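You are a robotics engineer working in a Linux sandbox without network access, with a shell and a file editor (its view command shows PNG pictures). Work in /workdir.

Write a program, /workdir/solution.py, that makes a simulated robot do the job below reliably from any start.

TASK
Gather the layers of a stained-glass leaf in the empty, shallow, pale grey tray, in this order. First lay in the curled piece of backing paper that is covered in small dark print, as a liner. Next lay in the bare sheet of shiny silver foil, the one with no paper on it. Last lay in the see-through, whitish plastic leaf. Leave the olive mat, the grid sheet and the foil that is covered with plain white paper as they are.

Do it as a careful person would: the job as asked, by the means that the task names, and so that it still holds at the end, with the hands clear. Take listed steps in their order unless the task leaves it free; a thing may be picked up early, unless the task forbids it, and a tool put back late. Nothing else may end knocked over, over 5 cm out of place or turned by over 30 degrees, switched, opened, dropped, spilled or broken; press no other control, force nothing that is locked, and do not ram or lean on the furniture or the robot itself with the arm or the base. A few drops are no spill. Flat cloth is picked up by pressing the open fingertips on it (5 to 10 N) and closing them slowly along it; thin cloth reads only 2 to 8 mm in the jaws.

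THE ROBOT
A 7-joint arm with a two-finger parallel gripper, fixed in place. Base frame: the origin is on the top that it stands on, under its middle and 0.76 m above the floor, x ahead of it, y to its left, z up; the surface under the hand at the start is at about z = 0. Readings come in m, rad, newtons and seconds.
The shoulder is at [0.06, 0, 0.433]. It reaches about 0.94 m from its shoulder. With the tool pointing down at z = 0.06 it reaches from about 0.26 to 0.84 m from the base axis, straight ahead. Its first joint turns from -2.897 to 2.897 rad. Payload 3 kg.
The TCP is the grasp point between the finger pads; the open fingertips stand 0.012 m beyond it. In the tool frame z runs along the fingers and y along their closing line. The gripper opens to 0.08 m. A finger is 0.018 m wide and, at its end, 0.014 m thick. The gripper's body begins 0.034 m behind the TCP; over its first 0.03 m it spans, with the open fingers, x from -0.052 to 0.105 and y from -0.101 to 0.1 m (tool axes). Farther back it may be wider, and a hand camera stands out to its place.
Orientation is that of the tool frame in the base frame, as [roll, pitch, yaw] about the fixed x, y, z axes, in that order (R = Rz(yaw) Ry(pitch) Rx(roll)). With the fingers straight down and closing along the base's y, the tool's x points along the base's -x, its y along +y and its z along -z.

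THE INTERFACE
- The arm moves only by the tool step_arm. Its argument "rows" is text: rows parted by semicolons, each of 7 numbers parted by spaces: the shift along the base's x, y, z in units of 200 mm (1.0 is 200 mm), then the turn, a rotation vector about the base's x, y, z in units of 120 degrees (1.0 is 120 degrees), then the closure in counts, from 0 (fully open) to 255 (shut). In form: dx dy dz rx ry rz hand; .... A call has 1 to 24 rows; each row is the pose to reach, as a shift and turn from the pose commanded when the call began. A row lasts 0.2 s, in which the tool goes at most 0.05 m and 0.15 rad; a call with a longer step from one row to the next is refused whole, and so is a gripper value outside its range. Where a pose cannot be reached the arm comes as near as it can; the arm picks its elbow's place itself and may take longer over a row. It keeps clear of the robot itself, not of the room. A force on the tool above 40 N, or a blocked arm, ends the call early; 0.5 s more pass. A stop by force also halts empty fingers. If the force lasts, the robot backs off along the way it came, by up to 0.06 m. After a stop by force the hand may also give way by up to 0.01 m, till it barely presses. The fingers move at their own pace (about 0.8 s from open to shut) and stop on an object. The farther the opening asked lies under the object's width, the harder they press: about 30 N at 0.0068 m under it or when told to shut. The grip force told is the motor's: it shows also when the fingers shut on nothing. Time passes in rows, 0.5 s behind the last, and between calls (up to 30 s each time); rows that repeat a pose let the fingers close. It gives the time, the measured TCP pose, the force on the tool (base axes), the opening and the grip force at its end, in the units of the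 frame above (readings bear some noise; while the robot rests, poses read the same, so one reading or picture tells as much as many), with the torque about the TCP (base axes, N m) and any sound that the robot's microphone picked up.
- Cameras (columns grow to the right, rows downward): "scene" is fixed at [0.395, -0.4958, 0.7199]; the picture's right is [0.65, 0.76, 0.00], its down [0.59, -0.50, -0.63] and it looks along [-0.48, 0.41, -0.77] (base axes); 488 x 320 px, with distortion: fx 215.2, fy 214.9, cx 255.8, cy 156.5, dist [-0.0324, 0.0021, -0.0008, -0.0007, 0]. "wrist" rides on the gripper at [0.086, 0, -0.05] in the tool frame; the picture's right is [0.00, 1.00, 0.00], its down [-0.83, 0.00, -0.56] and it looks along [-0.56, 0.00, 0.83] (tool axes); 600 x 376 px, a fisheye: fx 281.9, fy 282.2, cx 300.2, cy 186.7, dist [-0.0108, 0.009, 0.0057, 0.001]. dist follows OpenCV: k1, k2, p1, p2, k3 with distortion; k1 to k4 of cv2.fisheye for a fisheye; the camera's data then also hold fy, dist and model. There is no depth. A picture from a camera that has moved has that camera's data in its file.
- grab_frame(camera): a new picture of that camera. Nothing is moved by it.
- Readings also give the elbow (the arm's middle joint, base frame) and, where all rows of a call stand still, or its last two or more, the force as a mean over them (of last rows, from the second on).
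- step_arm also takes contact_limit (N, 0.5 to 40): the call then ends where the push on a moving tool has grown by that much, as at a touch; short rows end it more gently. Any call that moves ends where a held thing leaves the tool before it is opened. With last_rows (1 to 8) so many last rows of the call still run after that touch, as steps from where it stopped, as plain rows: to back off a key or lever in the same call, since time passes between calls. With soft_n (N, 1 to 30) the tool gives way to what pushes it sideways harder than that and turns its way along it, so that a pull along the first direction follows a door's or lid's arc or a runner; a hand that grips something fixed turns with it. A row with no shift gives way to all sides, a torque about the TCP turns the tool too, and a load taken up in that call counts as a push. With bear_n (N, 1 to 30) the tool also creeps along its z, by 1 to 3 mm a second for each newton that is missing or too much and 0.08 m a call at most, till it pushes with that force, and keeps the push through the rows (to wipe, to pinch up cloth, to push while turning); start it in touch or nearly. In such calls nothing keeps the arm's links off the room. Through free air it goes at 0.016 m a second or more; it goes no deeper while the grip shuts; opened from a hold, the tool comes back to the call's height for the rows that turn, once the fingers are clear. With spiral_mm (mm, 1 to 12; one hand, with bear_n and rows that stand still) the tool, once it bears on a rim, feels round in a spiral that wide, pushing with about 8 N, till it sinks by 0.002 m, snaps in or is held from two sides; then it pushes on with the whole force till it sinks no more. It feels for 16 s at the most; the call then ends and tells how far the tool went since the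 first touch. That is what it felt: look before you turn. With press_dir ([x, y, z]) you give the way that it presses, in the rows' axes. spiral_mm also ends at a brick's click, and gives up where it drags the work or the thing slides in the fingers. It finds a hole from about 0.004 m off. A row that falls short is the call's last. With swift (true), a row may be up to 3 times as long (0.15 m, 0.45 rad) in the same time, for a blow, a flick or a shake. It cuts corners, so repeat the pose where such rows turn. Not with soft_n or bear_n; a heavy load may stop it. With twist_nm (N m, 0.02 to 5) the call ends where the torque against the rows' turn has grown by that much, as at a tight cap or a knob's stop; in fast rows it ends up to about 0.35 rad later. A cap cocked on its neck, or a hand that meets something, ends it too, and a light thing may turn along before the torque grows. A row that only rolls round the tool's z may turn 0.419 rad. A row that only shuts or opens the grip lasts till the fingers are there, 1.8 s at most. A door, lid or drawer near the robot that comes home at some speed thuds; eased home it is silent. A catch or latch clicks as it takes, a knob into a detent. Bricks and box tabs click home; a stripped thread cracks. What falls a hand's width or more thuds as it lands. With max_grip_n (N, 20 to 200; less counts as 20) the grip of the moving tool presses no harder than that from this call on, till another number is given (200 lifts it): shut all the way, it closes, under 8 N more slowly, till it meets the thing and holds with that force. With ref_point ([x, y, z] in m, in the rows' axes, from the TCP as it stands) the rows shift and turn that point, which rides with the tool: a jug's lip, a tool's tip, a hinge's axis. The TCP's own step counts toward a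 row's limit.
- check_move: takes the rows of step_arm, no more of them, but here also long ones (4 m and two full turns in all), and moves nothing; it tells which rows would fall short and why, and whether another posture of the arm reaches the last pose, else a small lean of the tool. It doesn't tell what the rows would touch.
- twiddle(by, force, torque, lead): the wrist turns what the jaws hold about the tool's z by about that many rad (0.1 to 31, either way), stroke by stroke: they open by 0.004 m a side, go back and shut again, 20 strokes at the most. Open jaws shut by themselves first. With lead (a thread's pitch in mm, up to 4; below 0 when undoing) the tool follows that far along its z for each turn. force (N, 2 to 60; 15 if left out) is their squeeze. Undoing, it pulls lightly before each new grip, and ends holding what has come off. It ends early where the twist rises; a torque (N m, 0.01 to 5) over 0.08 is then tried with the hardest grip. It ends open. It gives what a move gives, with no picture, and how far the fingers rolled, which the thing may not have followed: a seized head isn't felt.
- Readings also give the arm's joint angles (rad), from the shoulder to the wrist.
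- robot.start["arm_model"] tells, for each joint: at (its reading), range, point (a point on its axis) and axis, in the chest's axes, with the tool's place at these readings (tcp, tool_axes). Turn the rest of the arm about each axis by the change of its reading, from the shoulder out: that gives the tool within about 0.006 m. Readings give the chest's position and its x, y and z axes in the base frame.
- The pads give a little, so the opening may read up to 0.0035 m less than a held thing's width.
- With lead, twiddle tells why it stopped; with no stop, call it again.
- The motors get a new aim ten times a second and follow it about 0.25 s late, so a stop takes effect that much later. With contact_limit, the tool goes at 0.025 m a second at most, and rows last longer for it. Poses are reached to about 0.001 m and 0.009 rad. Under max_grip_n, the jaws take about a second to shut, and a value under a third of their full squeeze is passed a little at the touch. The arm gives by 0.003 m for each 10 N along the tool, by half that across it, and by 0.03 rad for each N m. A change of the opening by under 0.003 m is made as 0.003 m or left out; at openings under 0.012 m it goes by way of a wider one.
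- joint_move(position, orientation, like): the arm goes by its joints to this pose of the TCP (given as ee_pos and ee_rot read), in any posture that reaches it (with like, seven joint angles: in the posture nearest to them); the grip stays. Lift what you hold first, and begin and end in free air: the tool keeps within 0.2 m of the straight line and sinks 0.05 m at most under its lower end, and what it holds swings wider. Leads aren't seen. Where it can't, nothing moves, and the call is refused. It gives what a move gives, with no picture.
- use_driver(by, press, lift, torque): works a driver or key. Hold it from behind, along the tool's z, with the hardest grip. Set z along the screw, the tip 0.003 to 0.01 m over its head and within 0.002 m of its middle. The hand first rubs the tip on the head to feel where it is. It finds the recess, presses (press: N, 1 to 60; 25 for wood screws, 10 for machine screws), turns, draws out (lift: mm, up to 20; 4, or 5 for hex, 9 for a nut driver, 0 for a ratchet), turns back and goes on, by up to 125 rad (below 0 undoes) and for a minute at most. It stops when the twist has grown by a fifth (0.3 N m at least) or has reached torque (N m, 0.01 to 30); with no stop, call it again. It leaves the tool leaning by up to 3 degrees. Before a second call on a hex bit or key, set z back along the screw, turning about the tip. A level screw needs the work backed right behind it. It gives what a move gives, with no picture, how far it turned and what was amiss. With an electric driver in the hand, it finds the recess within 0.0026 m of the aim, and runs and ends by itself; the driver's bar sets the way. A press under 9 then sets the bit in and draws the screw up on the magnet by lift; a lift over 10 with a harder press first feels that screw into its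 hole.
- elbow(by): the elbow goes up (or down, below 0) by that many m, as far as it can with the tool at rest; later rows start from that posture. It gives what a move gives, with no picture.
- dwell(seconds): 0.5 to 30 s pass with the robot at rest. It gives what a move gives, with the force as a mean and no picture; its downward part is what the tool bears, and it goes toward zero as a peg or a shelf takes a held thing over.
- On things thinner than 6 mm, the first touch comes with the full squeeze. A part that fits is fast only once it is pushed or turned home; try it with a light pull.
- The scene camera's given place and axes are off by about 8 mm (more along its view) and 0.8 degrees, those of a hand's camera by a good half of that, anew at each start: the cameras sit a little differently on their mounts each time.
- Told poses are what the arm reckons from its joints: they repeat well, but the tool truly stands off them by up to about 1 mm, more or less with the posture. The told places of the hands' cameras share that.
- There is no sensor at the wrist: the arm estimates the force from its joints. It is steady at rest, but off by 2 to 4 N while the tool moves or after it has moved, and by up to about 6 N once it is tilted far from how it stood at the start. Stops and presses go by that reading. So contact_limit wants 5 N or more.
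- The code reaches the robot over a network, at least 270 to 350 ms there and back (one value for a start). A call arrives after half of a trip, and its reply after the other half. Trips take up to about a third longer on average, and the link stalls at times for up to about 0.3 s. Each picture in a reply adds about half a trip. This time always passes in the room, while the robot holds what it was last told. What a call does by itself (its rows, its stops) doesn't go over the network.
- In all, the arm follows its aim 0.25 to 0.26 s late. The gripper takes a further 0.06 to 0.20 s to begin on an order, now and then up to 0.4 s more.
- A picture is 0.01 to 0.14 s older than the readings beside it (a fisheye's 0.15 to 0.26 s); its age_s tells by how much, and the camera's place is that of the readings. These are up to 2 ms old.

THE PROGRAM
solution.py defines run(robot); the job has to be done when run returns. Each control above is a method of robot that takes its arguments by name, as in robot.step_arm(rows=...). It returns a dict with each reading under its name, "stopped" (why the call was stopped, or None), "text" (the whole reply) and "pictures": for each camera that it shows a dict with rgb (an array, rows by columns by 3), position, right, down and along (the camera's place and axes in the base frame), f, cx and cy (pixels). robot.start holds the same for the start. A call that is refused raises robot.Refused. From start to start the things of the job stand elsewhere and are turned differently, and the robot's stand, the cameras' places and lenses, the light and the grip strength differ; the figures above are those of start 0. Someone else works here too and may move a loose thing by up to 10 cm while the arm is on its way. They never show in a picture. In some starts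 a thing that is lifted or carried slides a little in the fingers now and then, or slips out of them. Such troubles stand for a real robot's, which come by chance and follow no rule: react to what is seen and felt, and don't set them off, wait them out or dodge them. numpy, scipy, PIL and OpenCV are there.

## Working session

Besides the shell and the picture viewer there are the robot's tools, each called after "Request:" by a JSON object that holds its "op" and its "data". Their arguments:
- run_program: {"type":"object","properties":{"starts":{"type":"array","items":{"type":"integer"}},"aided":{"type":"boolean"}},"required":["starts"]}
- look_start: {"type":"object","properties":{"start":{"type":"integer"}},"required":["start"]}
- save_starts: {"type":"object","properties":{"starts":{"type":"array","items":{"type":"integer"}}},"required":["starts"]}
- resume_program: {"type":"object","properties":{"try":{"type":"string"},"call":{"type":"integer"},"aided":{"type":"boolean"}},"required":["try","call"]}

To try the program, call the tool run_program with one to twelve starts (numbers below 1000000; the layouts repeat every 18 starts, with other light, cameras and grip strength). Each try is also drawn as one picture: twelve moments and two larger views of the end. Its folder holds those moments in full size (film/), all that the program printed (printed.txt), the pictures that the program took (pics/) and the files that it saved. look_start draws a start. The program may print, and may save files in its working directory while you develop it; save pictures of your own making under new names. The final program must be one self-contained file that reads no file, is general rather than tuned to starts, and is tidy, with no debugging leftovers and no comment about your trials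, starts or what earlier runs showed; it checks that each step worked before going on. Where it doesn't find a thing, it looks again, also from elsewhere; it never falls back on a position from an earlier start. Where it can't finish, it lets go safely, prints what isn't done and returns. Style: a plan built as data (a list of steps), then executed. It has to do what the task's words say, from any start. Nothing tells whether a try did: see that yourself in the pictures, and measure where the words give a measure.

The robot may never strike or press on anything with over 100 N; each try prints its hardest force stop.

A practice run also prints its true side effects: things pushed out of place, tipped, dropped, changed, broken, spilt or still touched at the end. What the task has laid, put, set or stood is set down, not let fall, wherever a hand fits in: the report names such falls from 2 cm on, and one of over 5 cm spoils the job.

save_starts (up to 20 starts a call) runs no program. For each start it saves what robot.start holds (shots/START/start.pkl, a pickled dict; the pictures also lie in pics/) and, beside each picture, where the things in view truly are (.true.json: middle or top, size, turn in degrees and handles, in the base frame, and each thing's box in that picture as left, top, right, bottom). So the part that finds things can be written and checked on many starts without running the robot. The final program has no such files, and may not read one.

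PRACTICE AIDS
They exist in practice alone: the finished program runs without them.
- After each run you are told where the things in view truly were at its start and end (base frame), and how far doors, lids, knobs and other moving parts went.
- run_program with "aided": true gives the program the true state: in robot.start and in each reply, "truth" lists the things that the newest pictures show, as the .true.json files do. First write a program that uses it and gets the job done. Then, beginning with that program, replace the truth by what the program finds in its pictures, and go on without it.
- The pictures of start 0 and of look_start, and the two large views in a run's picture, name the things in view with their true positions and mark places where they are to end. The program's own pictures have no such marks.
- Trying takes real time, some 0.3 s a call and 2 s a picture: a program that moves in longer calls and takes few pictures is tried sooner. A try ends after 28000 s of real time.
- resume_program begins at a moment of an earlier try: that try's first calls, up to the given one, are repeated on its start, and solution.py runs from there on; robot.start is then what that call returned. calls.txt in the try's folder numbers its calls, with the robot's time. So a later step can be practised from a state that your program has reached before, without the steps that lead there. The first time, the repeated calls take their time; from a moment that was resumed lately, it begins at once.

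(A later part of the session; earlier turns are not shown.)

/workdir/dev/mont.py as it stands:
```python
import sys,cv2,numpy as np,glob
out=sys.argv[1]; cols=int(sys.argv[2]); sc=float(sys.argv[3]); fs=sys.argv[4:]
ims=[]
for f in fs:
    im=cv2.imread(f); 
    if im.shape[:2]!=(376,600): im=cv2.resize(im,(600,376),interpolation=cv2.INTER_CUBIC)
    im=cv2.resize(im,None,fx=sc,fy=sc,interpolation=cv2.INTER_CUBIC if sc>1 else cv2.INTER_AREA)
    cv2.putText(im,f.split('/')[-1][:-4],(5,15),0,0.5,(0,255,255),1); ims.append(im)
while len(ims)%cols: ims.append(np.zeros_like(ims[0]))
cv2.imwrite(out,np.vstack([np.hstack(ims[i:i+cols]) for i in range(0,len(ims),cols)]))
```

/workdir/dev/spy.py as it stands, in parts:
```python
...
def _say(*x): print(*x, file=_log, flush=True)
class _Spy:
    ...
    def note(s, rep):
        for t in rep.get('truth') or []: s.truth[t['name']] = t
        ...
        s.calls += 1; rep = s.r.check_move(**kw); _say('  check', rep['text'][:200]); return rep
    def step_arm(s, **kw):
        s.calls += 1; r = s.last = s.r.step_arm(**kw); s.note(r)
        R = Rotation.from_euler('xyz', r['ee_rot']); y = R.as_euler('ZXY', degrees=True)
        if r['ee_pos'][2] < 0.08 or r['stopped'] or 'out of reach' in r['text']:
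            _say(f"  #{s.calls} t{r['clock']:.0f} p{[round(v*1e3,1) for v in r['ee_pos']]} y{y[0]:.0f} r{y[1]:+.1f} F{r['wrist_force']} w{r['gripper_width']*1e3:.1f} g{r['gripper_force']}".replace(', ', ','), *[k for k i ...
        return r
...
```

Request:
{"op": "run_program", "data": {"starts": [233,228,235,237,200,213], "aided": true}}

```text
start 233: the program ran to its end; ended at 258 s after 150 calls; force stops 0; side effects: none; picture: runs/028_start233/film.png
truly, at the start (base frame, m): printed backing paper middle [0.298, 0.115, 0.004], its own corners [[0.289, 0.068, 0.01], [0.357, 0.069, 0.001], [0.356, 0.163, 0.0], [0.287, 0.162, 0.01]], 77% lying open; marker tray middle [0.243, 0.524, 0.011], turned -89.0 degrees; flat foil piece middle [0.58, 0.05, 0.0], its own corners [[0.514, -0.005, 0.0], [0.653, 0.005, 0.0], [0.646, 0.105, 0.0], [0.507, 0.095, 0.0]], 100% lying open; uncolored acetate leaf middle [0.135, 0.352, 0.0], its own corners [[0.101, 0.343, 0.0], [0.145, 0.317, 0.0], [0.164, 0.36, 0.0], [0.127, 0.386, 0.0]], 100% lying open; marker middle [0.475, 0.211, 0.007], turned -176.0 degrees; brush tip cap middle [0.457, 0.215, 0.007], turned 9.0 degrees; fine tip cap middle [0.47, 0.288, 0.007], turned -176.0 degrees; marker middle [0.449, 0.26, 0.007], turned 9.0 degrees; brush tip cap middle [0.478, 0.166, 0.007], turned -176.0 degrees; marker middle [0.413, 0.258, 0.008], turned 176.0 degrees; brush tip cap middle [0.41, 0.213, 0.008], turned 176.0 degrees; card with a powdered leaf middle [0.585, 0.225, 0.0], its own corners [[0.635, 0.149, 0.0], [0.64, 0.297, 0.0], [0.535, 0.301, 0.0], [0.53, 0.153, 0.0]], 100% lying open; fine tip cap middle [0.437, 0.336, 0.007], turned 9.0 degrees; marker middle [0.384, 0.224, 0.008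], turned 5.0 degrees; fine tip cap middle [0.397, 0.3, 0.008], turned 28.0 degrees; fine tip cap middle [0.419, 0.335, 0.007], turned 176.0 degrees
truly, at the end (base frame, m): printed backing paper middle [0.245, 0.506, 0.007], its own corners [[0.293, 0.487, 0.004], [0.286, 0.57, 0.004], [0.192, 0.561, 0.004], [0.203, 0.493, 0.005]], 77% lying open; marker tray middle [0.243, 0.524, 0.011], turned -89.0 degrees; flat foil piece middle [0.25, 0.544, 0.013], its own corners [[0.192, 0.494, 0.024], [0.312, 0.499, 0.021], [0.311, 0.597, 0.023], [0.184, 0.581, 0.033]], 100% lying open; uncolored acetate leaf middle [0.248, 0.533, 0.009], its own corners [[0.215, 0.523, 0.009], [0.259, 0.499, 0.012], [0.276, 0.542, 0.006], [0.238, 0.566, 0.007]], 100% lying open; lid middle [0.392, 0.54, 0.066], turned 0.0 degrees; bead jar middle [0.392, 0.54, 0.034], turned 0.0 degrees; alcohol spray bottle trigger middle [0.469, 0.54, 0.18], turned to -0.0 degrees (shut 0.0, open 20.0); pen pot middle [0.05, 0.535, 0.049], turned 0.0 degrees; bone folder middle [0.263, 0.34, 0.003], turned 8.0 degrees; alcohol spray bottle middle [0.5, 0.54, 0.112], turned 0.0 degrees; fine tip cap middle [0.419, 0.335, 0.007], turned 176.0 degrees; fine tip cap middle [0.397, 0.3, 0.008], turned 87.0 degrees; fine tip cap middle [0.437, 0.336, 0.007], turned 9.0 degrees; glue bottle middle [-0.05, 0.55, 0.088], turned 0.0 degrees; marker middle [0.413, 0.258, 0.008], turned 176.0 degrees; marker middle [0.384, 0.224, 0.008], turned 107.0 degrees
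truly, parts that move: alcohol spray bottle trigger turns from 0 (shut) to 20 (open) degrees: -0 at the start, -0 to -0 on the way, -0 at the end
Could not carry the leaf to the tray: it does not show in the hand
The paper, the foil and the leaf lie in the tray.

start 228: the program crashed; ended at 0 s after 0 calls; force stops 0; side effects: none; picture: runs/028_start228/film.png
truly, at the start (base frame, m): printed backing paper middle [0.298, 0.165, 0.004], its own corners [[0.289, 0.118, 0.01], [0.357, 0.119, 0.001], [0.356, 0.213, 0.0], [0.287, 0.212, 0.01]], 77% lying open; marker tray middle [0.236, 0.533, 0.011], turned -91.0 degrees; flat foil piece middle [0.58, 0.1, 0.0], its own corners [[0.514, 0.045, 0.0], [0.653, 0.055, 0.0], [0.646, 0.155, 0.0], [0.507, 0.145, 0.0]], 100% lying open; uncolored acetate leaf middle [0.135, 0.402, 0.0], its own corners [[0.101, 0.393, 0.0], [0.145, 0.367, 0.0], [0.164, 0.41, 0.0], [0.127, 0.436, 0.0]], 100% lying open; eraser middle [-0.12, 0.285, 0.006], turned 15.0 degrees; pencil middle [-0.07, 0.4, 0.004], turned 80.0 degrees; embossing folder cover middle [-0.3, 0.422, 0.049], turned to -0.0 degrees (shut 0.0, open 99.0); press bed middle [-0.3, 0.425, 0.04], slid to 0.0 (shut 0.0, open 0.23); cream card middle [-0.105, 0.14, 0.0], its own corners [[-0.05, 0.068, 0.0], [-0.055, 0.216, 0.0], [-0.16, 0.212, 0.0], [-0.155, 0.064, 0.0]], 100% lying open; glue bottle middle [-0.05, 0.6, 0.088], turned 0.0 degrees; brown kraft card middle [-0.235, 0.135, 0.0], its own corners [[-0.186, 0.058, 0.0], [-0.179, 0.206, 0.0], [-0.284, 0.212, 0.0], [-0.291, 0.064, 0.0]], 100% lying open; press crank middle [-0.415, 0.299, 0.103], turned to 0.0 degrees (shut 0.0, open 360.0); glue stick middle [-0.12, 0.61, 0.049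], turned 0.0 degrees; pen pot middle [0.05, 0.585, 0.049], turned 0.0 degrees; tape dispenser middle [-0.27, 0.595, 0.036], turned 0.0 degrees; crinkled foil piece middle [0.186, 0.184, 0.002], its own corners [[0.131, 0.123, 0.0], [0.243, 0.15, 0.004], [0.239, 0.244, 0.004], [0.115, 0.216, 0.001]], 100% lying open
truly, at the end (base frame, m): printed backing paper middle [0.298, 0.165, 0.004], its own corners [[0.289, 0.118, 0.01], [0.357, 0.119, 0.001], [0.356, 0.213, 0.0], [0.287, 0.212, 0.01]], 77% lying open; marker tray middle [0.236, 0.533, 0.011], turned -91.0 degrees; flat foil piece middle [0.58, 0.1, 0.0], its own corners [[0.514, 0.045, 0.0], [0.653, 0.055, 0.0], [0.646, 0.155, 0.0], [0.507, 0.145, 0.0]], 100% lying open; uncolored acetate leaf middle [0.135, 0.402, 0.0], its own corners [[0.101, 0.393, 0.0], [0.145, 0.367, 0.0], [0.164, 0.41, 0.0], [0.127, 0.436, 0.0]], 100% lying open; eraser middle [-0.12, 0.285, 0.006], turned 15.0 degrees; pencil middle [-0.07, 0.4, 0.004], turned 80.0 degrees; embossing folder cover middle [-0.3, 0.422, 0.049], turned to -0.0 degrees (shut 0.0, open 99.0); press bed middle [-0.3, 0.425, 0.04], slid to 0.0 (shut 0.0, open 0.23); cream card middle [-0.105, 0.14, 0.0], its own corners [[-0.05, 0.068, 0.0], [-0.055, 0.216, 0.0], [-0.16, 0.212, 0.0], [-0.155, 0.064, 0.0]], 100% lying open; glue bottle middle [-0.05, 0.6, 0.088], turned 0.0 degrees; brown kraft card middle [-0.235, 0.135, 0.0], its own corners [[-0.186, 0.058, 0.0], [-0.179, 0.206, 0.0], [-0.284, 0.212, 0.0], [-0.291, 0.064, 0.0]], 100% lying open; press crank middle [-0.415, 0.299, 0.103], turned to 0.0 degrees (shut 0.0, open 360.0); glue stick middle [-0.12, 0.61, 0.049], turned 0.0 degrees; pen pot middle [0.05, 0.585, 0.049], turned 0.0 degrees; tape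 dispenser middle [-0.27, 0.595, 0.036], turned 0.0 degrees; crinkled foil piece middle [0.186, 0.184, 0.002], its own corners [[0.131, 0.123, 0.0], [0.243, 0.15, 0.004], [0.239, 0.244, 0.004], [0.115, 0.216, 0.001]], 100% lying open
truly, parts that move: embossing folder cover turns from 0 (shut) to 99 (open) degrees: -0 at the start, -0 to -0 on the way, -0 at the end; press bed slides from 0 (shut) to 230 (open) mm: 0 at the start, 0 to 0 on the way, 0 at the end; press crank turns from 0 (shut) to 360 (open) degrees: 0 at the start, 0 to 0 on the way, 0 at the end
Traceback (most recent call last):
  File "solution.py", line 1023, in run
    _run(spy)
    ~~~~^^^^^
  File "solution.py", line 957, in run
    left = execute(build_plan(bench), troubles)
  File "solution.py", line 946, in execute
    step.action()
    ~~~~~~~~~~~^^
  File "solution.py", line 1017, in __call__
    try: s.st.action()
         ~~~~~~~~~~~^^
  File "solution.py", line 570, in straighten
    self.hand.swing(xy, SURVEY_HEIGHT, yaw, UPRIGHT)
    ~~~~~~~~~~~~~~~^^^^^^^^^^^^^^^^^^^^^^^^^^^^^^^^^
  File "solution.py", line 499, in swing
    self.reading = self.robot.joint_move(position=[*xy, z], orientation=orientation, like=like)
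                   ^^^^^^^^^^^^^^^^^^^^^
AttributeError: '_Spy' object has no attribute 'joint_move'

start 235: the program crashed; ended at 0 s after 0 calls; force stops 0; side effects: none; picture: runs/028_start235/film.png
truly, at the start (base frame, m): printed backing paper middle [0.298, 0.115, 0.004], its own corners [[0.289, 0.068, 0.01], [0.357, 0.069, 0.001], [0.356, 0.163, 0.0], [0.287, 0.162, 0.01]], 77% lying open; marker tray middle [0.2, 0.505, 0.011], turned 94.0 degrees; flat foil piece middle [0.58, 0.05, 0.0], its own corners [[0.514, -0.005, 0.0], [0.653, 0.005, 0.0], [0.646, 0.105, 0.0], [0.507, 0.095, 0.0]], 100% lying open; uncolored acetate leaf middle [0.135, 0.352, 0.0], its own corners [[0.101, 0.343, 0.0], [0.145, 0.317, 0.0], [0.164, 0.36, 0.0], [0.127, 0.386, 0.0]], 100% lying open; embossing folder cover middle [-0.3, 0.372, 0.049], turned to -0.0 degrees (shut 0.0, open 99.0); press bed middle [-0.3, 0.375, 0.04], slid to 0.0 (shut 0.0, open 0.23); glue stick middle [-0.12, 0.56, 0.049], turned 0.0 degrees; glue bottle middle [-0.05, 0.55, 0.088], turned 0.0 degrees; tape dispenser middle [-0.27, 0.545, 0.036], turned 0.0 degrees; pencil middle [-0.07, 0.35, 0.004], turned 80.0 degrees; press roller middle [-0.415, 0.375, 0.071], turned to 0.0 degrees (shut 0.0, open 360.0); eraser middle [-0.12, 0.235, 0.006], turned 15.0 degrees; embossing press middle [-0.415, 0.375, 0.059], turned 0.0 degrees; press crank middle [-0.415, 0.249, 0.103], turned to 0.0 degrees (shut 0.0, open 360.0); pen pot middle [0.05, 0.535, 0.049], turned 0.0 degrees; stapler arm middle [-0.479, 0.55, 0.041], turned to -0.0 degrees (shut 0.0, open 9.0)
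truly, at the end (base frame, m): printed backing paper middle [0.298, 0.115, 0.004], its own corners [[0.289, 0.068, 0.01], [0.357, 0.069, 0.001], [0.356, 0.163, 0.0], [0.287, 0.162, 0.01]], 77% lying open; marker tray middle [0.2, 0.505, 0.011], turned 94.0 degrees; flat foil piece middle [0.58, 0.05, 0.0], its own corners [[0.514, -0.005, 0.0], [0.653, 0.005, 0.0], [0.646, 0.105, 0.0], [0.507, 0.095, 0.0]], 100% lying open; uncolored acetate leaf middle [0.135, 0.352, 0.0], its own corners [[0.101, 0.343, 0.0], [0.145, 0.317, 0.0], [0.164, 0.36, 0.0], [0.127, 0.386, 0.0]], 100% lying open; embossing folder cover middle [-0.3, 0.372, 0.049], turned to -0.0 degrees (shut 0.0, open 99.0); press bed middle [-0.3, 0.375, 0.04], slid to 0.0 (shut 0.0, open 0.23); glue stick middle [-0.12, 0.56, 0.049], turned 0.0 degrees; glue bottle middle [-0.05, 0.55, 0.088], turned 0.0 degrees; tape dispenser middle [-0.27, 0.545, 0.036], turned 0.0 degrees; pencil middle [-0.07, 0.35, 0.004], turned 80.0 degrees; press roller middle [-0.415, 0.375, 0.071], turned to 0.0 degrees (shut 0.0, open 360.0); eraser middle [-0.12, 0.235, 0.006], turned 15.0 degrees; embossing press middle [-0.415, 0.375, 0.059], turned 0.0 degrees; press crank middle [-0.415, 0.249, 0.103], turned to 0.0 degrees (shut 0.0, open 360.0); pen pot middle [0.05, 0.535, 0.049], turned 0.0 degrees; stapler arm middle [-0.479, 0.55, 0.041], turned to -0.0 degrees (shut 0.0, open 9.0)
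truly, parts that move: embossing folder cover turns from 0 (shut) to 99 (open) degrees: -0 at the start, -0 to -0 on the way, -0 at the end; press bed slides from 0 (shut) to 230 (open) mm: 0 at the start, 0 to 0 on the way, 0 at the end; press roller turns from 0 (shut) to 360 (open) degrees: 0 at the start, 0 to 0 on the way, 0 at the end; press crank turns from 0 (shut) to 360 (open) degrees: 0 at the start, 0 to 0 on the way, 0 at the end; stapler arm turns from 0 (shut) to 9 (open) degrees: -0 at the start, -0 to -0 on the way, -0 at the end
Traceback (most recent call last):
  File "solution.py", line 1023, in run
    _run(spy)
    ~~~~^^^^^
  File "solution.py", line 957, in run
    left = execute(build_plan(bench), troubles)
  File "solution.py", line 946, in execute
    step.action()
    ~~~~~~~~~~~^^
  File "solution.py", line 1017, in __call__
    try: s.st.action()
         ~~~~~~~~~~~^^
  File "solution.py", line 570, in straighten
    self.hand.swing(xy, SURVEY_HEIGHT, yaw, UPRIGHT)
    ~~~~~~~~~~~~~~~^^^^^^^^^^^^^^^^^^^^^^^^^^^^^^^^^
  File "solution.py", line 499, in swing
    self.reading = self.robot.joint_move(position=[*xy, z], orientation=orientation, like=like)
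                   ^^^^^^^^^^^^^^^^^^^^^
AttributeError: '_Spy' object has no attribute 'joint_move'

start 237: the program crashed; ended at 0 s after 0 calls; force stops 0; side effects: none; picture: runs/028_start237/film.png
truly, at the start (base frame, m): printed backing paper middle [0.298, 0.165, 0.004], its own corners [[0.289, 0.118, 0.01], [0.357, 0.119, 0.001], [0.356, 0.213, 0.0], [0.287, 0.212, 0.01]], 77% lying open; marker tray middle [0.207, 0.527, 0.011], turned -175.0 degrees; flat foil piece middle [0.58, 0.1, 0.0], its own corners [[0.514, 0.045, 0.0], [0.653, 0.055, 0.0], [0.646, 0.155, 0.0], [0.507, 0.145, 0.0]], 100% lying open; uncolored acetate leaf middle [0.135, 0.402, 0.0], its own corners [[0.101, 0.393, 0.0], [0.145, 0.367, 0.0], [0.164, 0.41, 0.0], [0.127, 0.436, 0.0]], 100% lying open; embossing folder cover middle [-0.3, 0.422, 0.049], turned to -0.0 degrees (shut 0.0, open 99.0); press bed middle [-0.3, 0.425, 0.04], slid to 0.0 (shut 0.0, open 0.23); eraser middle [-0.12, 0.285, 0.006], turned 15.0 degrees; pencil middle [-0.07, 0.4, 0.004], turned 80.0 degrees; press crank middle [-0.415, 0.299, 0.103], turned to 0.0 degrees (shut 0.0, open 360.0); press roller middle [-0.415, 0.425, 0.071], turned to 0.0 degrees (shut 0.0, open 360.0); glue bottle middle [-0.05, 0.6, 0.088], turned 0.0 degrees; glue stick middle [-0.12, 0.61, 0.049], turned 0.0 degrees; embossing press middle [-0.415, 0.425, 0.059], turned 0.0 degrees; cream card middle [-0.105, 0.14, 0.0], its own corners [[-0.05, 0.068, 0.0], [-0.055, 0.216, 0.0], [-0.16, 0.212, 0.0], [-0.155, 0.064, 0.0]], 100% lying open; tape dispenser middle [-0.27, 0.595, 0.036], turned 0.0 degrees; brown kraft card middle [-0.235, 0.135, 0.0], its own corners [[-0.186, 0.058, 0.0], [-0.179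, 0.206, 0.0], [-0.284, 0.212, 0.0], [-0.291, 0.064, 0.0]], 100% lying open
truly, at the end (base frame, m): printed backing paper middle [0.298, 0.165, 0.004], its own corners [[0.289, 0.118, 0.01], [0.357, 0.119, 0.001], [0.356, 0.213, 0.0], [0.287, 0.212, 0.01]], 77% lying open; marker tray middle [0.207, 0.527, 0.011], turned -175.0 degrees; flat foil piece middle [0.58, 0.1, 0.0], its own corners [[0.514, 0.045, 0.0], [0.653, 0.055, 0.0], [0.646, 0.155, 0.0], [0.507, 0.145, 0.0]], 100% lying open; uncolored acetate leaf middle [0.135, 0.402, 0.0], its own corners [[0.101, 0.393, 0.0], [0.145, 0.367, 0.0], [0.164, 0.41, 0.0], [0.127, 0.436, 0.0]], 100% lying open; embossing folder cover middle [-0.3, 0.422, 0.049], turned to -0.0 degrees (shut 0.0, open 99.0); press bed middle [-0.3, 0.425, 0.04], slid to 0.0 (shut 0.0, open 0.23); eraser middle [-0.12, 0.285, 0.006], turned 15.0 degrees; pencil middle [-0.07, 0.4, 0.004], turned 80.0 degrees; press crank middle [-0.415, 0.299, 0.103], turned to 0.0 degrees (shut 0.0, open 360.0); press roller middle [-0.415, 0.425, 0.071], turned to 0.0 degrees (shut 0.0, open 360.0); glue bottle middle [-0.05, 0.6, 0.088], turned 0.0 degrees; glue stick middle [-0.12, 0.61, 0.049], turned 0.0 degrees; embossing press middle [-0.415, 0.425, 0.059], turned 0.0 degrees; cream card middle [-0.105, 0.14, 0.0], its own corners [[-0.05, 0.068, 0.0], [-0.055, 0.216, 0.0], [-0.16, 0.212, 0.0], [-0.155, 0.064, 0.0]], 100% lying open; tape dispenser middle [-0.27, 0.595, 0.036], turned 0.0 degrees; brown kraft card middle [-0.235, 0.135, 0.0], its own corners [[-0.186, 0.058, 0.0], [-0.179, 0.206, 0.0], [-0.284, 0.212, 0.0], [-0.291, 0.064, 0.0]], 100% lying open
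truly, parts that move: embossing folder cover turns from 0 (shut) to 99 (open) degrees: -0 at the start, -0 to -0 on the way, -0 at the end; press bed slides from 0 (shut) to 230 (open) mm: 0 at the start, 0 to 0 on the way, 0 at the end; press crank turns from 0 (shut) to 360 (open) degrees: 0 at the start, 0 to 0 on the way, 0 at the end; press roller turns from 0 (shut) to 360 (open) degrees: 0 at the start, 0 to 0 on the way, 0 at the end
Traceback (most recent call last):
  File "solution.py", line 1023, in run
    _run(spy)
    ~~~~^^^^^
  File "solution.py", line 957, in run
    left = execute(build_plan(bench), troubles)
  File "solution.py", line 946, in execute
    step.action()
    ~~~~~~~~~~~^^
  File "solution.py", line 1017, in __call__
    try: s.st.action()
         ~~~~~~~~~~~^^
  File "solution.py", line 570, in straighten
    self.hand.swing(xy, SURVEY_HEIGHT, yaw, UPRIGHT)
    ~~~~~~~~~~~~~~~^^^^^^^^^^^^^^^^^^^^^^^^^^^^^^^^^
  File "solution.py", line 499, in swing
    self.reading = self.robot.joint_move(position=[*xy, z], orientation=orientation, like=like)
                   ^^^^^^^^^^^^^^^^^^^^^
AttributeError: '_Spy' object has no attribute 'joint_move'

start 200: the program ran to its end; ended at 188 s after 102 calls; force stops 0; side effects: none; picture: runs/028_start200/film.png
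truly, at the start (base frame, m): printed backing paper middle [0.298, 0.165, 0.004], its own corners [[0.289, 0.118, 0.01], [0.357, 0.119, 0.001], [0.356, 0.213, 0.0], [0.287, 0.212, 0.01]], 77% lying open; marker tray middle [0.224, 0.564, 0.011], turned -170.0 degrees; flat foil piece middle [0.58, 0.1, 0.0], its own corners [[0.514, 0.045, 0.0], [0.653, 0.055, 0.0], [0.646, 0.155, 0.0], [0.507, 0.145, 0.0]], 100% lying open; uncolored acetate leaf middle [0.135, 0.402, 0.0], its own corners [[0.101, 0.393, 0.0], [0.145, 0.367, 0.0], [0.164, 0.41, 0.0], [0.127, 0.436, 0.0]], 100% lying open; brush tip cap middle [0.377, 0.229, 0.008], turned -23.0 degrees; brush tip cap middle [0.41, 0.263, 0.008], turned 176.0 degrees; marker middle [0.384, 0.274, 0.008], turned 5.0 degrees; marker middle [0.413, 0.308, 0.008], turned 176.0 degrees; brush tip cap middle [0.457, 0.265, 0.007], turned 9.0 degrees; marker middle [0.449, 0.31, 0.007], turned 9.0 degrees; marker middle [0.475, 0.261, 0.007], turned -176.0 degrees; fine tip cap middle [0.397, 0.35, 0.008], turned 28.0 degrees; brush tip cap middle [0.478, 0.216, 0.007], turned -176.0 degrees; fine tip cap middle [0.47, 0.338, 0.007], turned -176.0 degrees; fine tip cap middle [0.419, 0.385, 0.007], turned 176.0 degrees; fine tip cap middle [0.437, 0.386, 0.007], turned 9.0 degrees
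truly, at the end (base frame, m): printed backing paper middle [0.219, 0.548, 0.007], its own corners [[0.271, 0.539, 0.004], [0.242, 0.62, 0.004], [0.154, 0.588, 0.004], [0.181, 0.524, 0.004]], 78% lying open; marker tray middle [0.224, 0.564, 0.011], turned -170.0 degrees; flat foil piece middle [0.206, 0.582, 0.009], its own corners [[0.161, 0.521, 0.025], [0.282, 0.55, 0.008], [0.26, 0.646, 0.012], [0.13, 0.612, 0.021]], 100% lying open; uncolored acetate leaf middle [0.219, 0.57, 0.009], its own corners [[0.185, 0.565, 0.008], [0.226, 0.534, 0.01], [0.248, 0.574, 0.005], [0.215, 0.604, 0.01]], 100% lying open; lid middle [0.39, 0.59, 0.066], turned 0.0 degrees; pen pot middle [0.05, 0.585, 0.049], turned 0.0 degrees; bead jar middle [0.39, 0.59, 0.034], turned 0.0 degrees; bone folder middle [0.263, 0.39, 0.003], turned 8.0 degrees; alcohol spray bottle trigger middle [0.469, 0.59, 0.18], turned to -0.0 degrees (shut 0.0, open 20.0); glue bottle middle [-0.05, 0.6, 0.088], turned 0.0 degrees; alcohol spray bottle middle [0.5, 0.59, 0.112], turned 0.0 degrees; fine tip cap middle [0.419, 0.385, 0.007], turned 176.0 degrees; fine tip cap middle [0.397, 0.35, 0.008], turned 83.0 degrees; fine tip cap middle [0.437, 0.386, 0.007], turned 9.0 degrees; marker middle [0.413, 0.308, 0.008], turned 176.0 degrees; marker middle [0.384, 0.274, 0.008], turned 92.0 degrees
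truly, parts that move: alcohol spray bottle trigger turns from 0 (shut) to 20 (open) degrees: -0 at the start, -0 to -0 on the way, -0 at the end
The paper, the foil and the leaf lie in the tray.

start 213: the program ran to its end; ended at 196 s after 110 calls; force stops 4, the hardest at 40 N; side effects: none; picture: runs/028_start213/film.png
truly, at the start (base frame, m): printed backing paper middle [0.298, 0.165, 0.004], its own corners [[0.289, 0.118, 0.01], [0.357, 0.119, 0.001], [0.356, 0.213, 0.0], [0.287, 0.212, 0.01]], 77% lying open; marker tray middle [0.214, 0.562, 0.011], turned -85.0 degrees; flat foil piece middle [0.58, 0.1, 0.0], its own corners [[0.514, 0.045, 0.0], [0.653, 0.055, 0.0], [0.646, 0.155, 0.0], [0.507, 0.145, 0.0]], 100% lying open; uncolored acetate leaf middle [0.135, 0.402, 0.0], its own corners [[0.101, 0.393, 0.0], [0.145, 0.367, 0.0], [0.164, 0.41, 0.0], [0.127, 0.436, 0.0]], 100% lying open; bone folder middle [0.263, 0.39, 0.003], turned 8.0 degrees; fine tip cap middle [0.397, 0.35, 0.008], turned 28.0 degrees; marker middle [0.384, 0.274, 0.008], turned 5.0 degrees; marker middle [0.413, 0.308, 0.008], turned 176.0 degrees; fine tip cap middle [0.419, 0.385, 0.007], turned 176.0 degrees; fine tip cap middle [0.437, 0.386, 0.007], turned 9.0 degrees; brush tip cap middle [0.41, 0.263, 0.008], turned 176.0 degrees; marker middle [0.449, 0.31, 0.007], turned 9.0 degrees; brush tip cap middle [0.377, 0.229, 0.008], turned -23.0 degrees; fine tip cap middle [0.47, 0.338, 0.007], turned -176.0 degrees; brush tip cap middle [0.457, 0.265, 0.007], turned 9.0 degrees; marker middle [0.475, 0.261, 0.007], turned -176.0 degrees
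truly, at the end (base frame, m): printed backing paper middle [0.218, 0.546, 0.007], its own corners [[0.27, 0.528, 0.005], [0.25, 0.615, 0.004], [0.158, 0.594, 0.004], [0.178, 0.527, 0.004]], 78% lying open; marker tray middle [0.214, 0.562, 0.011], turned -85.0 degrees; flat foil piece middle [0.21, 0.582, 0.009], its own corners [[0.155, 0.523, 0.017], [0.28, 0.543, 0.014], [0.27, 0.642, 0.008], [0.136, 0.618, 0.024]], 100% lying open; uncolored acetate leaf middle [0.221, 0.576, 0.011], its own corners [[0.187, 0.574, 0.005], [0.224, 0.541, 0.012], [0.248, 0.577, 0.005], [0.22, 0.611, 0.01]], 100% lying open; lid middle [0.39, 0.59, 0.066], turned 0.0 degrees; pen pot middle [0.05, 0.585, 0.049], turned 0.0 degrees; bead jar middle [0.39, 0.59, 0.034], turned 0.0 degrees; bone folder middle [0.263, 0.39, 0.003], turned 8.0 degrees; alcohol spray bottle trigger middle [0.469, 0.59, 0.18], turned to -0.0 degrees (shut 0.0, open 20.0); glue bottle middle [-0.05, 0.6, 0.088], turned 0.0 degrees; alcohol spray bottle middle [0.5, 0.59, 0.112], turned 0.0 degrees; fine tip cap middle [0.419, 0.385, 0.007], turned 176.0 degrees; fine tip cap middle [0.397, 0.35, 0.008], turned 89.0 degrees; fine tip cap middle [0.437, 0.386, 0.007], turned 9.0 degrees; marker middle [0.413, 0.308, 0.008], turned 176.0 degrees; glue stick middle [-0.12, 0.61, 0.049], turned 0.0 degrees
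truly, parts that move: alcohol spray bottle trigger turns from 0 (shut) to 20 (open) degrees: -0 at the start, -0 to -0 on the way, -0 at the end
The paper, the foil and the leaf lie in the tray.
```

```bash
cd /workdir; python - <<'E'
s=open('dev/spy.py').read()
s=s.replace("    def step_arm(s, **kw):","    def joint_move(s, **kw):\n        s.calls += 1; r = s.last = s.r.joint_move(**kw); s.note(r); _say('  joint_move', r['stopped'], r['ee_pos'], r['joint angles']); return r\n    def step_arm(s, **kw):")
open('dev/spy.py','w').write(s)
E
for d in runs/017_* runs/018_* runs/028_start233 runs/028_start200 runs/028_start213; do echo $d $(grep END $d/log.txt | sed 's/.*flat/flat/; s/aceta.*//'); done
sed -n '/== pick up the foil/,$p' runs/028_start233/log.txt | cut -c1-250
python dev/mont.py /tmp/m.png 3 0.9 runs/028_start233/x*see_foil.png runs/028_start200/x*see_foil.png runs/028_start213/x*see_foil.png runs/028_start233/x*see_leaf.png runs/028_start200/x*see_leaf.png runs/028_start213/x*see_leaf.png
```

```text
runs/017_start0 flat c[207,533,11] top30 o0.95 [[144,509,29],[258,481,30],[281,564,9],[150,589,15]]
runs/017_start1 flat c[200,528,7] top15 o1.0 [[136,476,14],[270,482,7],[264,581,7],[129,573,7]]
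runs/017_start2 flat c[213,585,7] top14 o1.0 [[156,527,8],[287,547,9],[270,644,11],[140,623,8]]
runs/017_start3 flat c[205,551,7] top14 o1.0 [[138,504,10],[270,498,10],[276,597,9],[139,601,9]]
runs/017_start4 flat c[184,564,12] top31 o0.9 [[143,505,12],[245,534,31],[240,620,9],[116,594,23]]
runs/017_start5 flat c[221,551,9] top21 o1.0 [[150,511,4],[281,494,19],[291,593,21],[162,607,13]]
runs/017_start6 flat c[225,536,7] top14 o1.0 [[166,479,9],[297,494,10],[286,593,4],[152,577,4]]
runs/017_start7 flat c[200,562,8] top15 o1.0 [[134,512,12],[268,513,15],[266,613,11],[131,610,8]]
runs/017_start8 flat c[201,550,11] top33 o0.96 [[146,498,24],[264,516,33],[263,602,9],[131,589,14]]
runs/018_start1 flat c[580,50,0] top0 o1.0 [[514,-5,0],[653,5,0],[646,105,0],[507,95,0]]
runs/018_start10 flat c[580,100,0] top0 o1.0 [[514,45,0],[653,55,0],[646,155,0],[507,145,0]]
runs/018_start13 flat c[580,50,0] top0 o1.0 [[514,-5,0],[653,5,0],[646,105,0],[507,95,0]]
runs/018_start2 flat c[213,585,18] top47 o0.58 [[191,531,10],[243,546,17],[244,639,5],[165,622,11]]
runs/018_start3 flat c[580,100,0] top0 o1.0 [[514,45,0],[653,55,0],[646,155,0],[507,145,0]]
runs/018_start5 flat c[580,100,0] top0 o1.0 [[514,45,0],[653,55,0],[646,155,0],[507,145,0]]
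runs/018_start9 flat c[301,527,20] top58 o0.48 [[283,467,24],[357,547,20],[319,552,58],[276,521,46]]
runs/028_start233 flat c[250,544,13] top33 o1.0 [[192,494,24],[312,499,21],[311,597,23],[184,581,33]]
runs/028_start200 flat c[206,582,9] top25 o1.0 [[161,521,25],[282,550,8],[260,646,12],[130,612,21]]
runs/028_start213 flat c[210,582,9] top24 o1.0 [[155,523,17],[280,543,14],[270,642,8],[136,618,24]]
== pick up the foil
  #47 t104 p[582.3,36.2,60.5] y94 r+0.0 F[0.6,1.8,0.7] w66.0 g0.0   flat  c[580,50,0] top0 o1.0 [[514,-5,0],[653,5,0],[646,105,0],[507,95,0]]
  #48 t107 p[581.9,36.0,15.1] y94 r-0.1 F[-0.6,-0.5,1.7] w66.0 g0.0 contact_limit   flat  c[580,50,0] top0 o1.0 [[514,-5,0],[653,5,0],[646,105,0],[507,95,0]]
  #49 t108 p[581.8,36.0,13.0] y94 r+0.0 F[-0.8,-0.5,3.3] w66.0 g0.6   flat  c[580,50,0] top0 o1.0 [[514,-5,0],[653,5,0],[646,105,0],[507,95,0]]
  #50 t110 p[582.1,36.0,13.0] y94 r+0.0 F[-2.3,0.0,9.6] w66.0 g0.1   flat  c[580,50,0] top0 o1.0 [[514,-5,0],[654,5,0],[647,105,0],[507,95,0]]
  #51 t115 p[582.9,36.2,13.1] y94 r-0.1 F[-2.5,0.3,9.2] w1.7 g35.1   flat  c[582,49,5] top23 o0.69 [[546,-2,8],[630,4,3],[623,103,0],[531,89,0]]
  #52 t117 p[581.5,36.3,26.0] y94 r+0.0 F[-1.2,-0.1,-1.6] w1.7 g35.6   flat  c[581,49,11] top36 o0.69 [[547,-2,0],[625,4,0],[619,103,0],[529,87,0]]
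  #55 pic x12_pick_foil p[582, 36, 100] w1.7
    find_foil [649, 173] a2 r0.00 | flat  c[578,49,80] top111 o0.58 [[549,-2,67],[603,5,46],[610,103,59],[533,88,65]]
== carry the foil to the tray
  #59 pic x13_carry_foil p[247, 527, 100] w1.7
    find_tray [244, 522] a91 r1.58 | tray[243, 524] -89.0
== lay the foil in
  #61 t133 p[246.7,526.8,20.5] y92 r-0.2 F[1.1,1.1,2.3] w1.7 g35.6 contact_limit   flat  c[246,540,11] top31 o0.74 [[207,492,14],[288,495,19],[288,593,4],[196,582,5]]
  #62 t134 p[246.7,526.9,17.7] y92 r-0.2 F[1.0,0.9,1.9] w1.7 g35.0   flat  c[246,541,10] top28 o0.73 [[207,492,12],[287,495,20],[289,593,4],[197,582,7]]
  #63 t140 p[246.7,526.8,17.5] y91 r-0.2 F[0.8,0.7,1.8] w12.2 g0.0   flat  c[248,541,10] top28 o0.8 [[202,494,12],[289,493,20],[298,590,4],[194,585,8]]
== smooth the foil out
  #64 t142 p[247.2,527.8,17.1] y91 r-0.1 F[0.3,-0.4,8.9] w12.2 g0.1 bear_n   flat  c[248,542,10] top27 o0.78 [[202,495,12],[289,493,21],[299,591,4],[195,585,9]]
  #65 t144 p[248.2,528.0,17.2] y91 r-0.1 F[1.7,0.4,8.3] w29.4 g0.0 bear_n   flat  c[249,542,9] top24 o0.91 [[195,494,11],[300,495,21],[306,592,4],[187,585,12]]
  #66 t146 p[248.0,528.3,17.2] y91 r+0.0 F[0.2,-0.7,10.7] w49.5 g0.0 bear_n   flat  c[249,542,10] top34 o1.0 [[185,495,14],[310,497,21],[314,593,9],[184,579,34]]
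== see the foil lie in the tray
  #67 t148 p[247.1,527.4,26.5] y91 r+0.0 F[0.0,1.2,-1.8] w49.5 g0.1   flat  c[246,541,10] top21 o1.0 [[185,493,15],[305,494,21],[309,592,10],[178,583,16]]
  #68 t149 p[246.7,527.1,69.8] y91 r+0.0 F[1.0,0.6,-1.6] w49.5 g0.1   flat  c[246,541,10] top21 o1.0 [[185,493,15],[305,494,21],[309,592,10],[178,583,17]]
  #72 pic x14_see_foil p[244, 512, 169] w79.5
    find_tray [244, 523] a91 r2.11 | tray[243, 524] -89.0
    find_foil_in_tray [248, 547] a181 r3.15 | flat  c[246,541,10] top21 o1.0 [[185,493,15],[305,494,21],[309,592,10],[178,583,17]]
== find the plastic leaf
    find_leaf [141, 350] a0 r1.33 | aceta c[135,352,0] top0 o1.0 [[101,343,0],[145,317,0],[164,360,0],[127,386,0]]
    find_leaf [137, 352] a0 r1.33 | aceta c[135,352,0] top0 o1.0 [[101,343,0],[145,317,0],[164,360,0],[127,386,0]]
    find_leaf [139, 349] a0 r1.33 | aceta c[135,352,0] top0 o1.0 [[101,343,0],[145,317,0],[164,360,0],[127,386,0]]
    find_leaf [386, 42] a0 r0.11 | aceta c[135,352,0] top0 o1.0 [[101,343,0],[145,317,0],[164,360,0],[127,386,0]]
  #75 pic x15_find_leaf p[142, 340, 169] w79.5
    find_leaf [137, 351] a0 r1.33 | aceta c[135,352,0] top0 o1.0 [[101,343,0],[145,317,0],[164,360,0],[127,386,0]]
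  #78 pic x16_find_leaf p[137, 342, 110] w79.5
    find_leaf [136, 351] a0 r1.33 | aceta c[135,352,0] top0 o1.0 [[101,343,0],[145,317,0],[164,360,0],[127,386,0]]
== draw the leaf clear of the tray
== pick up the leaf
  #79 t162 p[140.9,351.3,59.6] y105 r+0.5 F[0.0,0.3,0.4] w57.8 g0.0   aceta c[135,352,0] top0 o1.0 [[101,343,0],[145,317,0],[164,360,0],[127,386,0]]
  #80 t165 p[141.4,351.4,15.3] y105 r+0.5 F[-1.1,0.5,2.1] w57.8 g0.0 contact_limit   aceta c[135,352,0] top0 o1.0 [[101,343,0],[145,317,0],[164,360,0],[127,386,0]]
  #81 t166 p[141.1,351.6,12.8] y105 r+0.6 F[-0.8,0.4,8.1] w57.8 g0.6   aceta c[135,352,0] top0 o1.0 [[101,344,0],[145,317,0],[164,360,0],[127,386,0]]
  #82 t167 p[140.8,351.5,12.8] y105 r+0.7 F[-1.1,0.1,12.3] w57.4 g0.1   aceta c[135,353,0] top0 o1.0 [[102,343,0],[146,318,0],[164,361,0],[126,386,0]]
  #83 t169 p[153.5,354.8,12.9] y105 r+0.6 F[-3.2,-4.8,38.8] w29.7 g4.0   aceta c[152,358,8] top22 o0.84 [[126,348,0],[159,327,20],[165,362,1],[147,392,5]]
  #84 t171 p[153.4,354.1,26.1] y105 r+0.2 F[-0.9,1.2,-1.6] w26.7 g1.0   aceta c[149,356,20] top33 o0.82 [[129,347,0],[158,324,31],[164,361,14],[139,389,20]]
  #85 t172 p[152.8,354.1,64.6] y105 r+0.3 F[0.8,0.9,-0.6] w26.7 g0.8   aceta c[147,355,55] top69 o0.78 [[128,347,31],[156,322,64],[164,361,53],[137,389,55]]
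  #86 t173 p[153.0,354.2,64.3] y105 r+0.2 F[0.9,0.8,-0.5] w26.7 g0.0   aceta c[147,355,55] top69 o0.79 [[128,347,31],[156,322,63],[164,361,53],[137,389,55]]
  #87 pic x17_pick_leaf p[153, 354, 64] w26.7
    find_leaf [237, 374] a0 r0.08 | aceta c[147,355,55] top69 o0.79 [[128,347,31],[156,322,63],[164,361,53],[137,389,55]]
== carry the leaf to the tray
  #88 t176 p[247.7,528.4,65.0] y91 r+0.2 F[0.0,-1.2,2.0] w26.7 g0.0   aceta c[158,393,2] top3 o1.0 [[125,383,1],[168,359,3],[187,402,0],[149,427,1]]
  #89 t177 p[247.3,528.4,64.9] y91 r+0.2 F[0.1,-0.9,2.1] w26.7 g0.0   aceta c[158,393,2] top3 o1.0 [[125,383,1],[168,359,3],[187,402,0],[149,427,1]]
  #90 t178 p[247.3,528.4,64.8] y91 r+0.2 F[0.2,-0.9,2.0] w26.7 g0.1   aceta c[158,393,2] top3 o1.0 [[125,383,1],[168,359,3],[187,402,0],[149,427,1]]
  #91 pic x18_carry_leaf p[247, 528, 65] w26.7
!! SETBACK Setback('it does not show in the hand')
  #92 t179 p[247.3,528.4,64.8] y91 r+0.2 F[0.2,-0.9,2.1] w26.7 g0.0   aceta c[158,393,2] top3 o1.0 [[125,383,1],[168,359,3],[187,402,0],[149,427,1]]
  #93 t180 p[247.3,528.4,64.8] y91 r+0.2 F[0.2,-0.9,2.1] w26.7 g0.1   aceta c[158,393,2] top3 o1.0 [[125,383,1],[168,359,3],[187,402,0],[149,427,1]]
  #94 pic x19_carry_leaf p[247, 528, 65] w26.7
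    find_leaf [-30, 213] a0 r0.00 | aceta c[158,393,2] top3 o1.0 [[125,383,1],[168,359,3],[187,402,0],[149,427,1]]
  #95 t182 p[247.3,528.4,64.9] y91 r+0.2 F[0.2,-0.9,2.0] w26.7 g0.0   aceta c[158,393,2] top3 o1.0 [[125,383,1],[168,359,3],[187,402,0],[149,427,1]]
  #96 t184 p[247.6,528.4,36.2] y91 r+0.2 F[0.4,1.3,2.9] w26.7 g0.0 contact_limit   aceta c[158,393,2] top3 o1.0 [[125,383,1],[168,359,3],[187,402,0],[149,427,1]]
  #97 t186 p[257.8,528.8,21.8] y91 r+0.2 F[-0.7,1.5,1.3] w26.7 g0.1   aceta c[158,393,2] top3 o1.0 [[125,383,1],[168,359,3],[187,402,0],[149,427,1]]
  #98 t188 p[270.2,529.6,21.5] y91 r+0.2 F[-1.5,0.7,0.3] w52.5 g0.1   aceta c[158,393,2] top3 o1.0 [[125,383,1],[168,359,3],[187,402,0],[149,427,1]]
  #99 t190 p[270.3,529.1,34.2] y91 r+0.2 F[-0.3,0.6,-0.1] w52.5 g0.2   aceta c[158,393,2] top3 o1.0 [[125,383,1],[168,359,3],[187,402,0],[149,427,1]]
  #100 t191 p[269.9,529.5,70.0] y91 r+0.2 F[-0.5,0.8,0.6] w52.5 g0.0   aceta c[158,393,2] top3 o1.0 [[125,383,1],[168,359,3],[187,402,0],[149,427,1]]
  #106 pic x20_carry_leaf p[244, 513, 170] w79.5
    find_tray [244, 523] a91 r2.15 | tray[243, 524] -89.0
    find_leaf_in_tray [298, 551] a0 r0.30 | aceta c[158,393,2] top3 o1.0 [[125,383,1],[168,359,3],[187,402,0],[149,427,1]]
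== find the plastic leaf
  #109 pic x21_find_leaf p[136, 341, 170] w79.5
    find_leaf [160, 394] a0 r1.33 | aceta c[158,393,2] top3 o1.0 [[125,383,1],[168,359,3],[187,402,0],[149,427,1]]
  #112 pic x22_find_leaf p[160, 384, 110] w79.5
    find_leaf [159, 394] a0 r1.33 | aceta c[158,393,2] top3 o1.0 [[125,383,1],[168,359,3],[187,402,0],[149,427,1]]
== draw the leaf clear of the tray
  #113 t206 p[160.0,385.6,59.8] y91 r-0.0 F[-1.1,-0.1,1.2] w13.5 g0.1   aceta c[158,393,2] top3 o1.0 [[125,383,1],[168,359,3],[187,402,0],[149,427,1]]
  #114 t208 p[159.6,385.7,15.1] y91 r-0.0 F[0.1,1.1,2.5] w13.5 g0.0 contact_limit   aceta c[158,393,1] top2 o1.0 [[125,384,1],[169,359,2],[187,402,0],[149,427,1]]
  #115 t210 p[160.0,385.7,13.4] y91 r-0.1 F[0.1,0.9,5.4] w13.5 g0.1   aceta c[159,393,0] top1 o1.0 [[125,384,0],[169,359,0],[188,402,0],[150,427,1]]
  #116 t211 p[160.0,385.7,13.4] y91 r-0.0 F[-0.3,0.7,6.6] w13.5 g0.1   aceta c[159,393,0] top1 o1.0 [[125,384,0],[169,359,0],[188,402,0],[150,427,1]]
  #117 t212 p[160.0,372.5,13.3] y91 r-0.0 F[-0.3,4.0,7.2] w13.5 g0.0   aceta c[159,380,0] top1 o1.0 [[125,370,0],[169,345,0],[188,388,0],[150,413,1]]
  #118 t214 p[158.9,371.9,26.1] y91 r+0.0 F[0.7,0.3,-0.9] w13.5 g0.0   aceta c[158,379,2] top3 o1.0 [[125,369,1],[169,344,3],[187,387,0],[149,412,1]]
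  #119 t215 p[159.4,371.1,70.8] y91 r+0.0 F[-1.0,0.6,-1.1] w13.5 g0.0   aceta c[158,379,2] top3 o1.0 [[125,369,1],[169,344,3],[187,387,0],[149,412,1]]
  #123 pic x23_draw_leaf p[160, 384, 170] w79.9
    find_leaf [159, 379] a0 r1.33 | aceta c[158,379,2] top3 o1.0 [[125,369,1],[169,344,3],[187,387,0],[149,412,1]]
  #126 pic x24_draw_leaf p[160, 369, 110] w79.9
    find_leaf [159, 378] a0 r1.33 | aceta c[158,379,2] top3 o1.0 [[125,369,1],[169,344,3],[187,387,0],[149,412,1]]
== pick up the leaf
  #127 t224 p[165.3,378.2,60.1] y90 r+0.5 F[-0.5,0.5,2.9] w57.8 g0.1   aceta c[158,379,2] top3 o1.0 [[125,369,1],[169,344,3],[187,387,0],[149,412,1]]
  #128 t226 p[164.9,378.6,15.0] y90 r+0.5 F[0.2,0.7,2.5] w57.8 g0.1 contact_limit   aceta c[158,379,2] top3 o1.0 [[125,369,1],[169,344,3],[187,387,0],[149,412,1]]
  #129 t228 p[165.2,378.3,12.8] y90 r+0.6 F[0.1,0.5,5.0] w57.8 g0.1   aceta c[158,379,1] top3 o1.0 [[125,369,0],[169,344,3],[187,387,0],[150,412,1]]
  #130 t229 p[165.3,378.3,12.7] y90 r+0.7 F[-0.6,-0.5,10.2] w57.8 g0.0   aceta c[159,379,1] top3 o1.0 [[125,369,0],[169,344,3],[187,387,0],[150,412,1]]
  #131 t231 p[177.2,378.7,13.2] y90 r+0.7 F[-4.1,1.0,9.8] w27.4 g2.9   aceta c[177,379,9] top20 o0.8 [[152,370,0],[180,347,18],[189,387,3],[176,412,5]]
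  #132 t232 p[177.2,378.0,26.7] y90 r+0.4 F[-0.3,1.4,-0.4] w26.7 g0.0   aceta c[175,378,22] top34 o0.72 [[157,368,1],[181,345,29],[190,387,17],[169,411,22]]
  #133 t234 p[177.1,378.4,64.7] y90 r-0.0 F[0.3,3.5,0.0] w26.7 g0.6   aceta c[173,378,59] top70 o0.75 [[156,368,36],[180,345,66],[190,387,56],[167,411,56]]
  #134 t235 p[177.3,378.3,64.3] y90 r-0.1 F[0.4,3.4,0.2] w26.7 g0.1   aceta c[173,378,58] top70 o0.74 [[156,367,36],[180,345,66],[190,387,56],[167,411,56]]
  #135 pic x25_pick_leaf p[177, 378, 64] w26.7
    find_leaf [168, 323] a0 r0.06 | aceta c[173,378,58] top70 o0.74 [[156,367,36],[180,345,66],[190,387,56],[167,411,56]]
== carry the leaf to the tray
  #136 t237 p[248.7,528.2,65.2] y91 r-0.1 F[-0.5,-0.2,0.6] w26.7 g0.5   aceta c[245,528,59] top71 o0.75 [[227,517,37],[252,495,67],[261,537,56],[238,561,56]]
  #137 t238 p[247.8,528.4,65.4] y91 r-0.1 F[-0.4,0.0,0.6] w26.7 g0.4   aceta c[244,528,59] top71 o0.75 [[227,517,37],[251,495,67],[260,537,56],[237,561,57]]
  #138 t239 p[247.8,528.4,65.4] y91 r-0.1 F[-0.4,0.1,0.6] w26.7 g0.1   aceta c[244,528,59] top71 o0.75 [[227,517,37],[251,495,67],[260,537,56],[237,561,57]]
  #139 pic x26_carry_leaf p[248, 528, 65] w26.7
    find_tray [244, 526] a91 r1.20 | tray[243, 524] -89.0
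== lay the leaf in
  #140 t241 p[247.3,530.8,65.2] y91 r-0.1 F[-0.3,-0.1,1.5] w26.7 g0.1   aceta c[243,531,59] top71 o0.75 [[226,520,37],[250,498,67],[260,540,56],[237,564,57]]
  #141 t243 p[247.8,531.3,35.4] y91 r-0.1 F[-0.1,2.2,3.1] w26.7 g0.9 contact_limit   aceta c[244,531,29] top41 o0.75 [[227,520,7],[251,498,37],[260,540,27],[237,564,27]]
  #142 t245 p[257.7,532.0,21.8] y91 r-0.1 F[-0.4,1.7,1.9] w26.7 g0.6   aceta c[254,532,16] top28 o0.88 [[228,521,5],[264,499,23],[270,541,13],[248,564,13]]
  #143 t248 p[268.2,530.8,21.4] y91 r+0.0 F[-1.6,2.5,-0.1] w53.1 g0.1  STOP stopped in row 8: the arm was blocked (forearm on something outside); the commanded pose is now the measured o aceta c[248,533,8] top11 o1.0 [[215,523,8],[259,499,10],[276,54
  #144 t250 p[267.9,531.0,21.4] y91 r+0.0 F[-1.6,2.3,0.0] w53.1 g0.0   aceta c[248,533,8] top12 o1.0 [[215,523,8],[259,499,10],[276,541,5],[238,566,7]]
== see the leaf lie in the tray
  #145 t252 p[269.3,531.9,34.9] y91 r+0.0 F[-0.1,1.7,-1.3] w53.1 g0.1   aceta c[248,533,9] top13 o1.0 [[215,523,9],[259,499,12],[276,542,6],[238,566,7]]
  #146 t253 p[269.1,531.4,68.9] y91 r+0.0 F[0.9,1.8,-0.4] w53.1 g0.1   aceta c[248,533,9] top13 o1.0 [[215,523,9],[259,499,12],[276,542,6],[238,566,7]]
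  #150 pic x27_see_leaf p[244, 516, 170] w79.9
    find_tray [244, 522] a91 r2.06 | tray[243, 524] -89.0
    find_leaf_in_tray [244, 526] a0 r3.41 | aceta c[248,533,9] top13 o1.0 [[215,523,9],[259,499,12],[276,542,6],[238,566,7]]
END tray[243, 524] -89.0 print c[245,506,7] top20 o0.77 [[293,487,4],[286,570,4],[192,561,4],[203,493,5]] flat  c[250,544,13] top33 o1.0 [[192,494,24],[312,499,21],[311,597,23],[184,581,33]] aceta c[248,533,9] top13 o1.0 [[215,523,9],[259,499,12],[27
```

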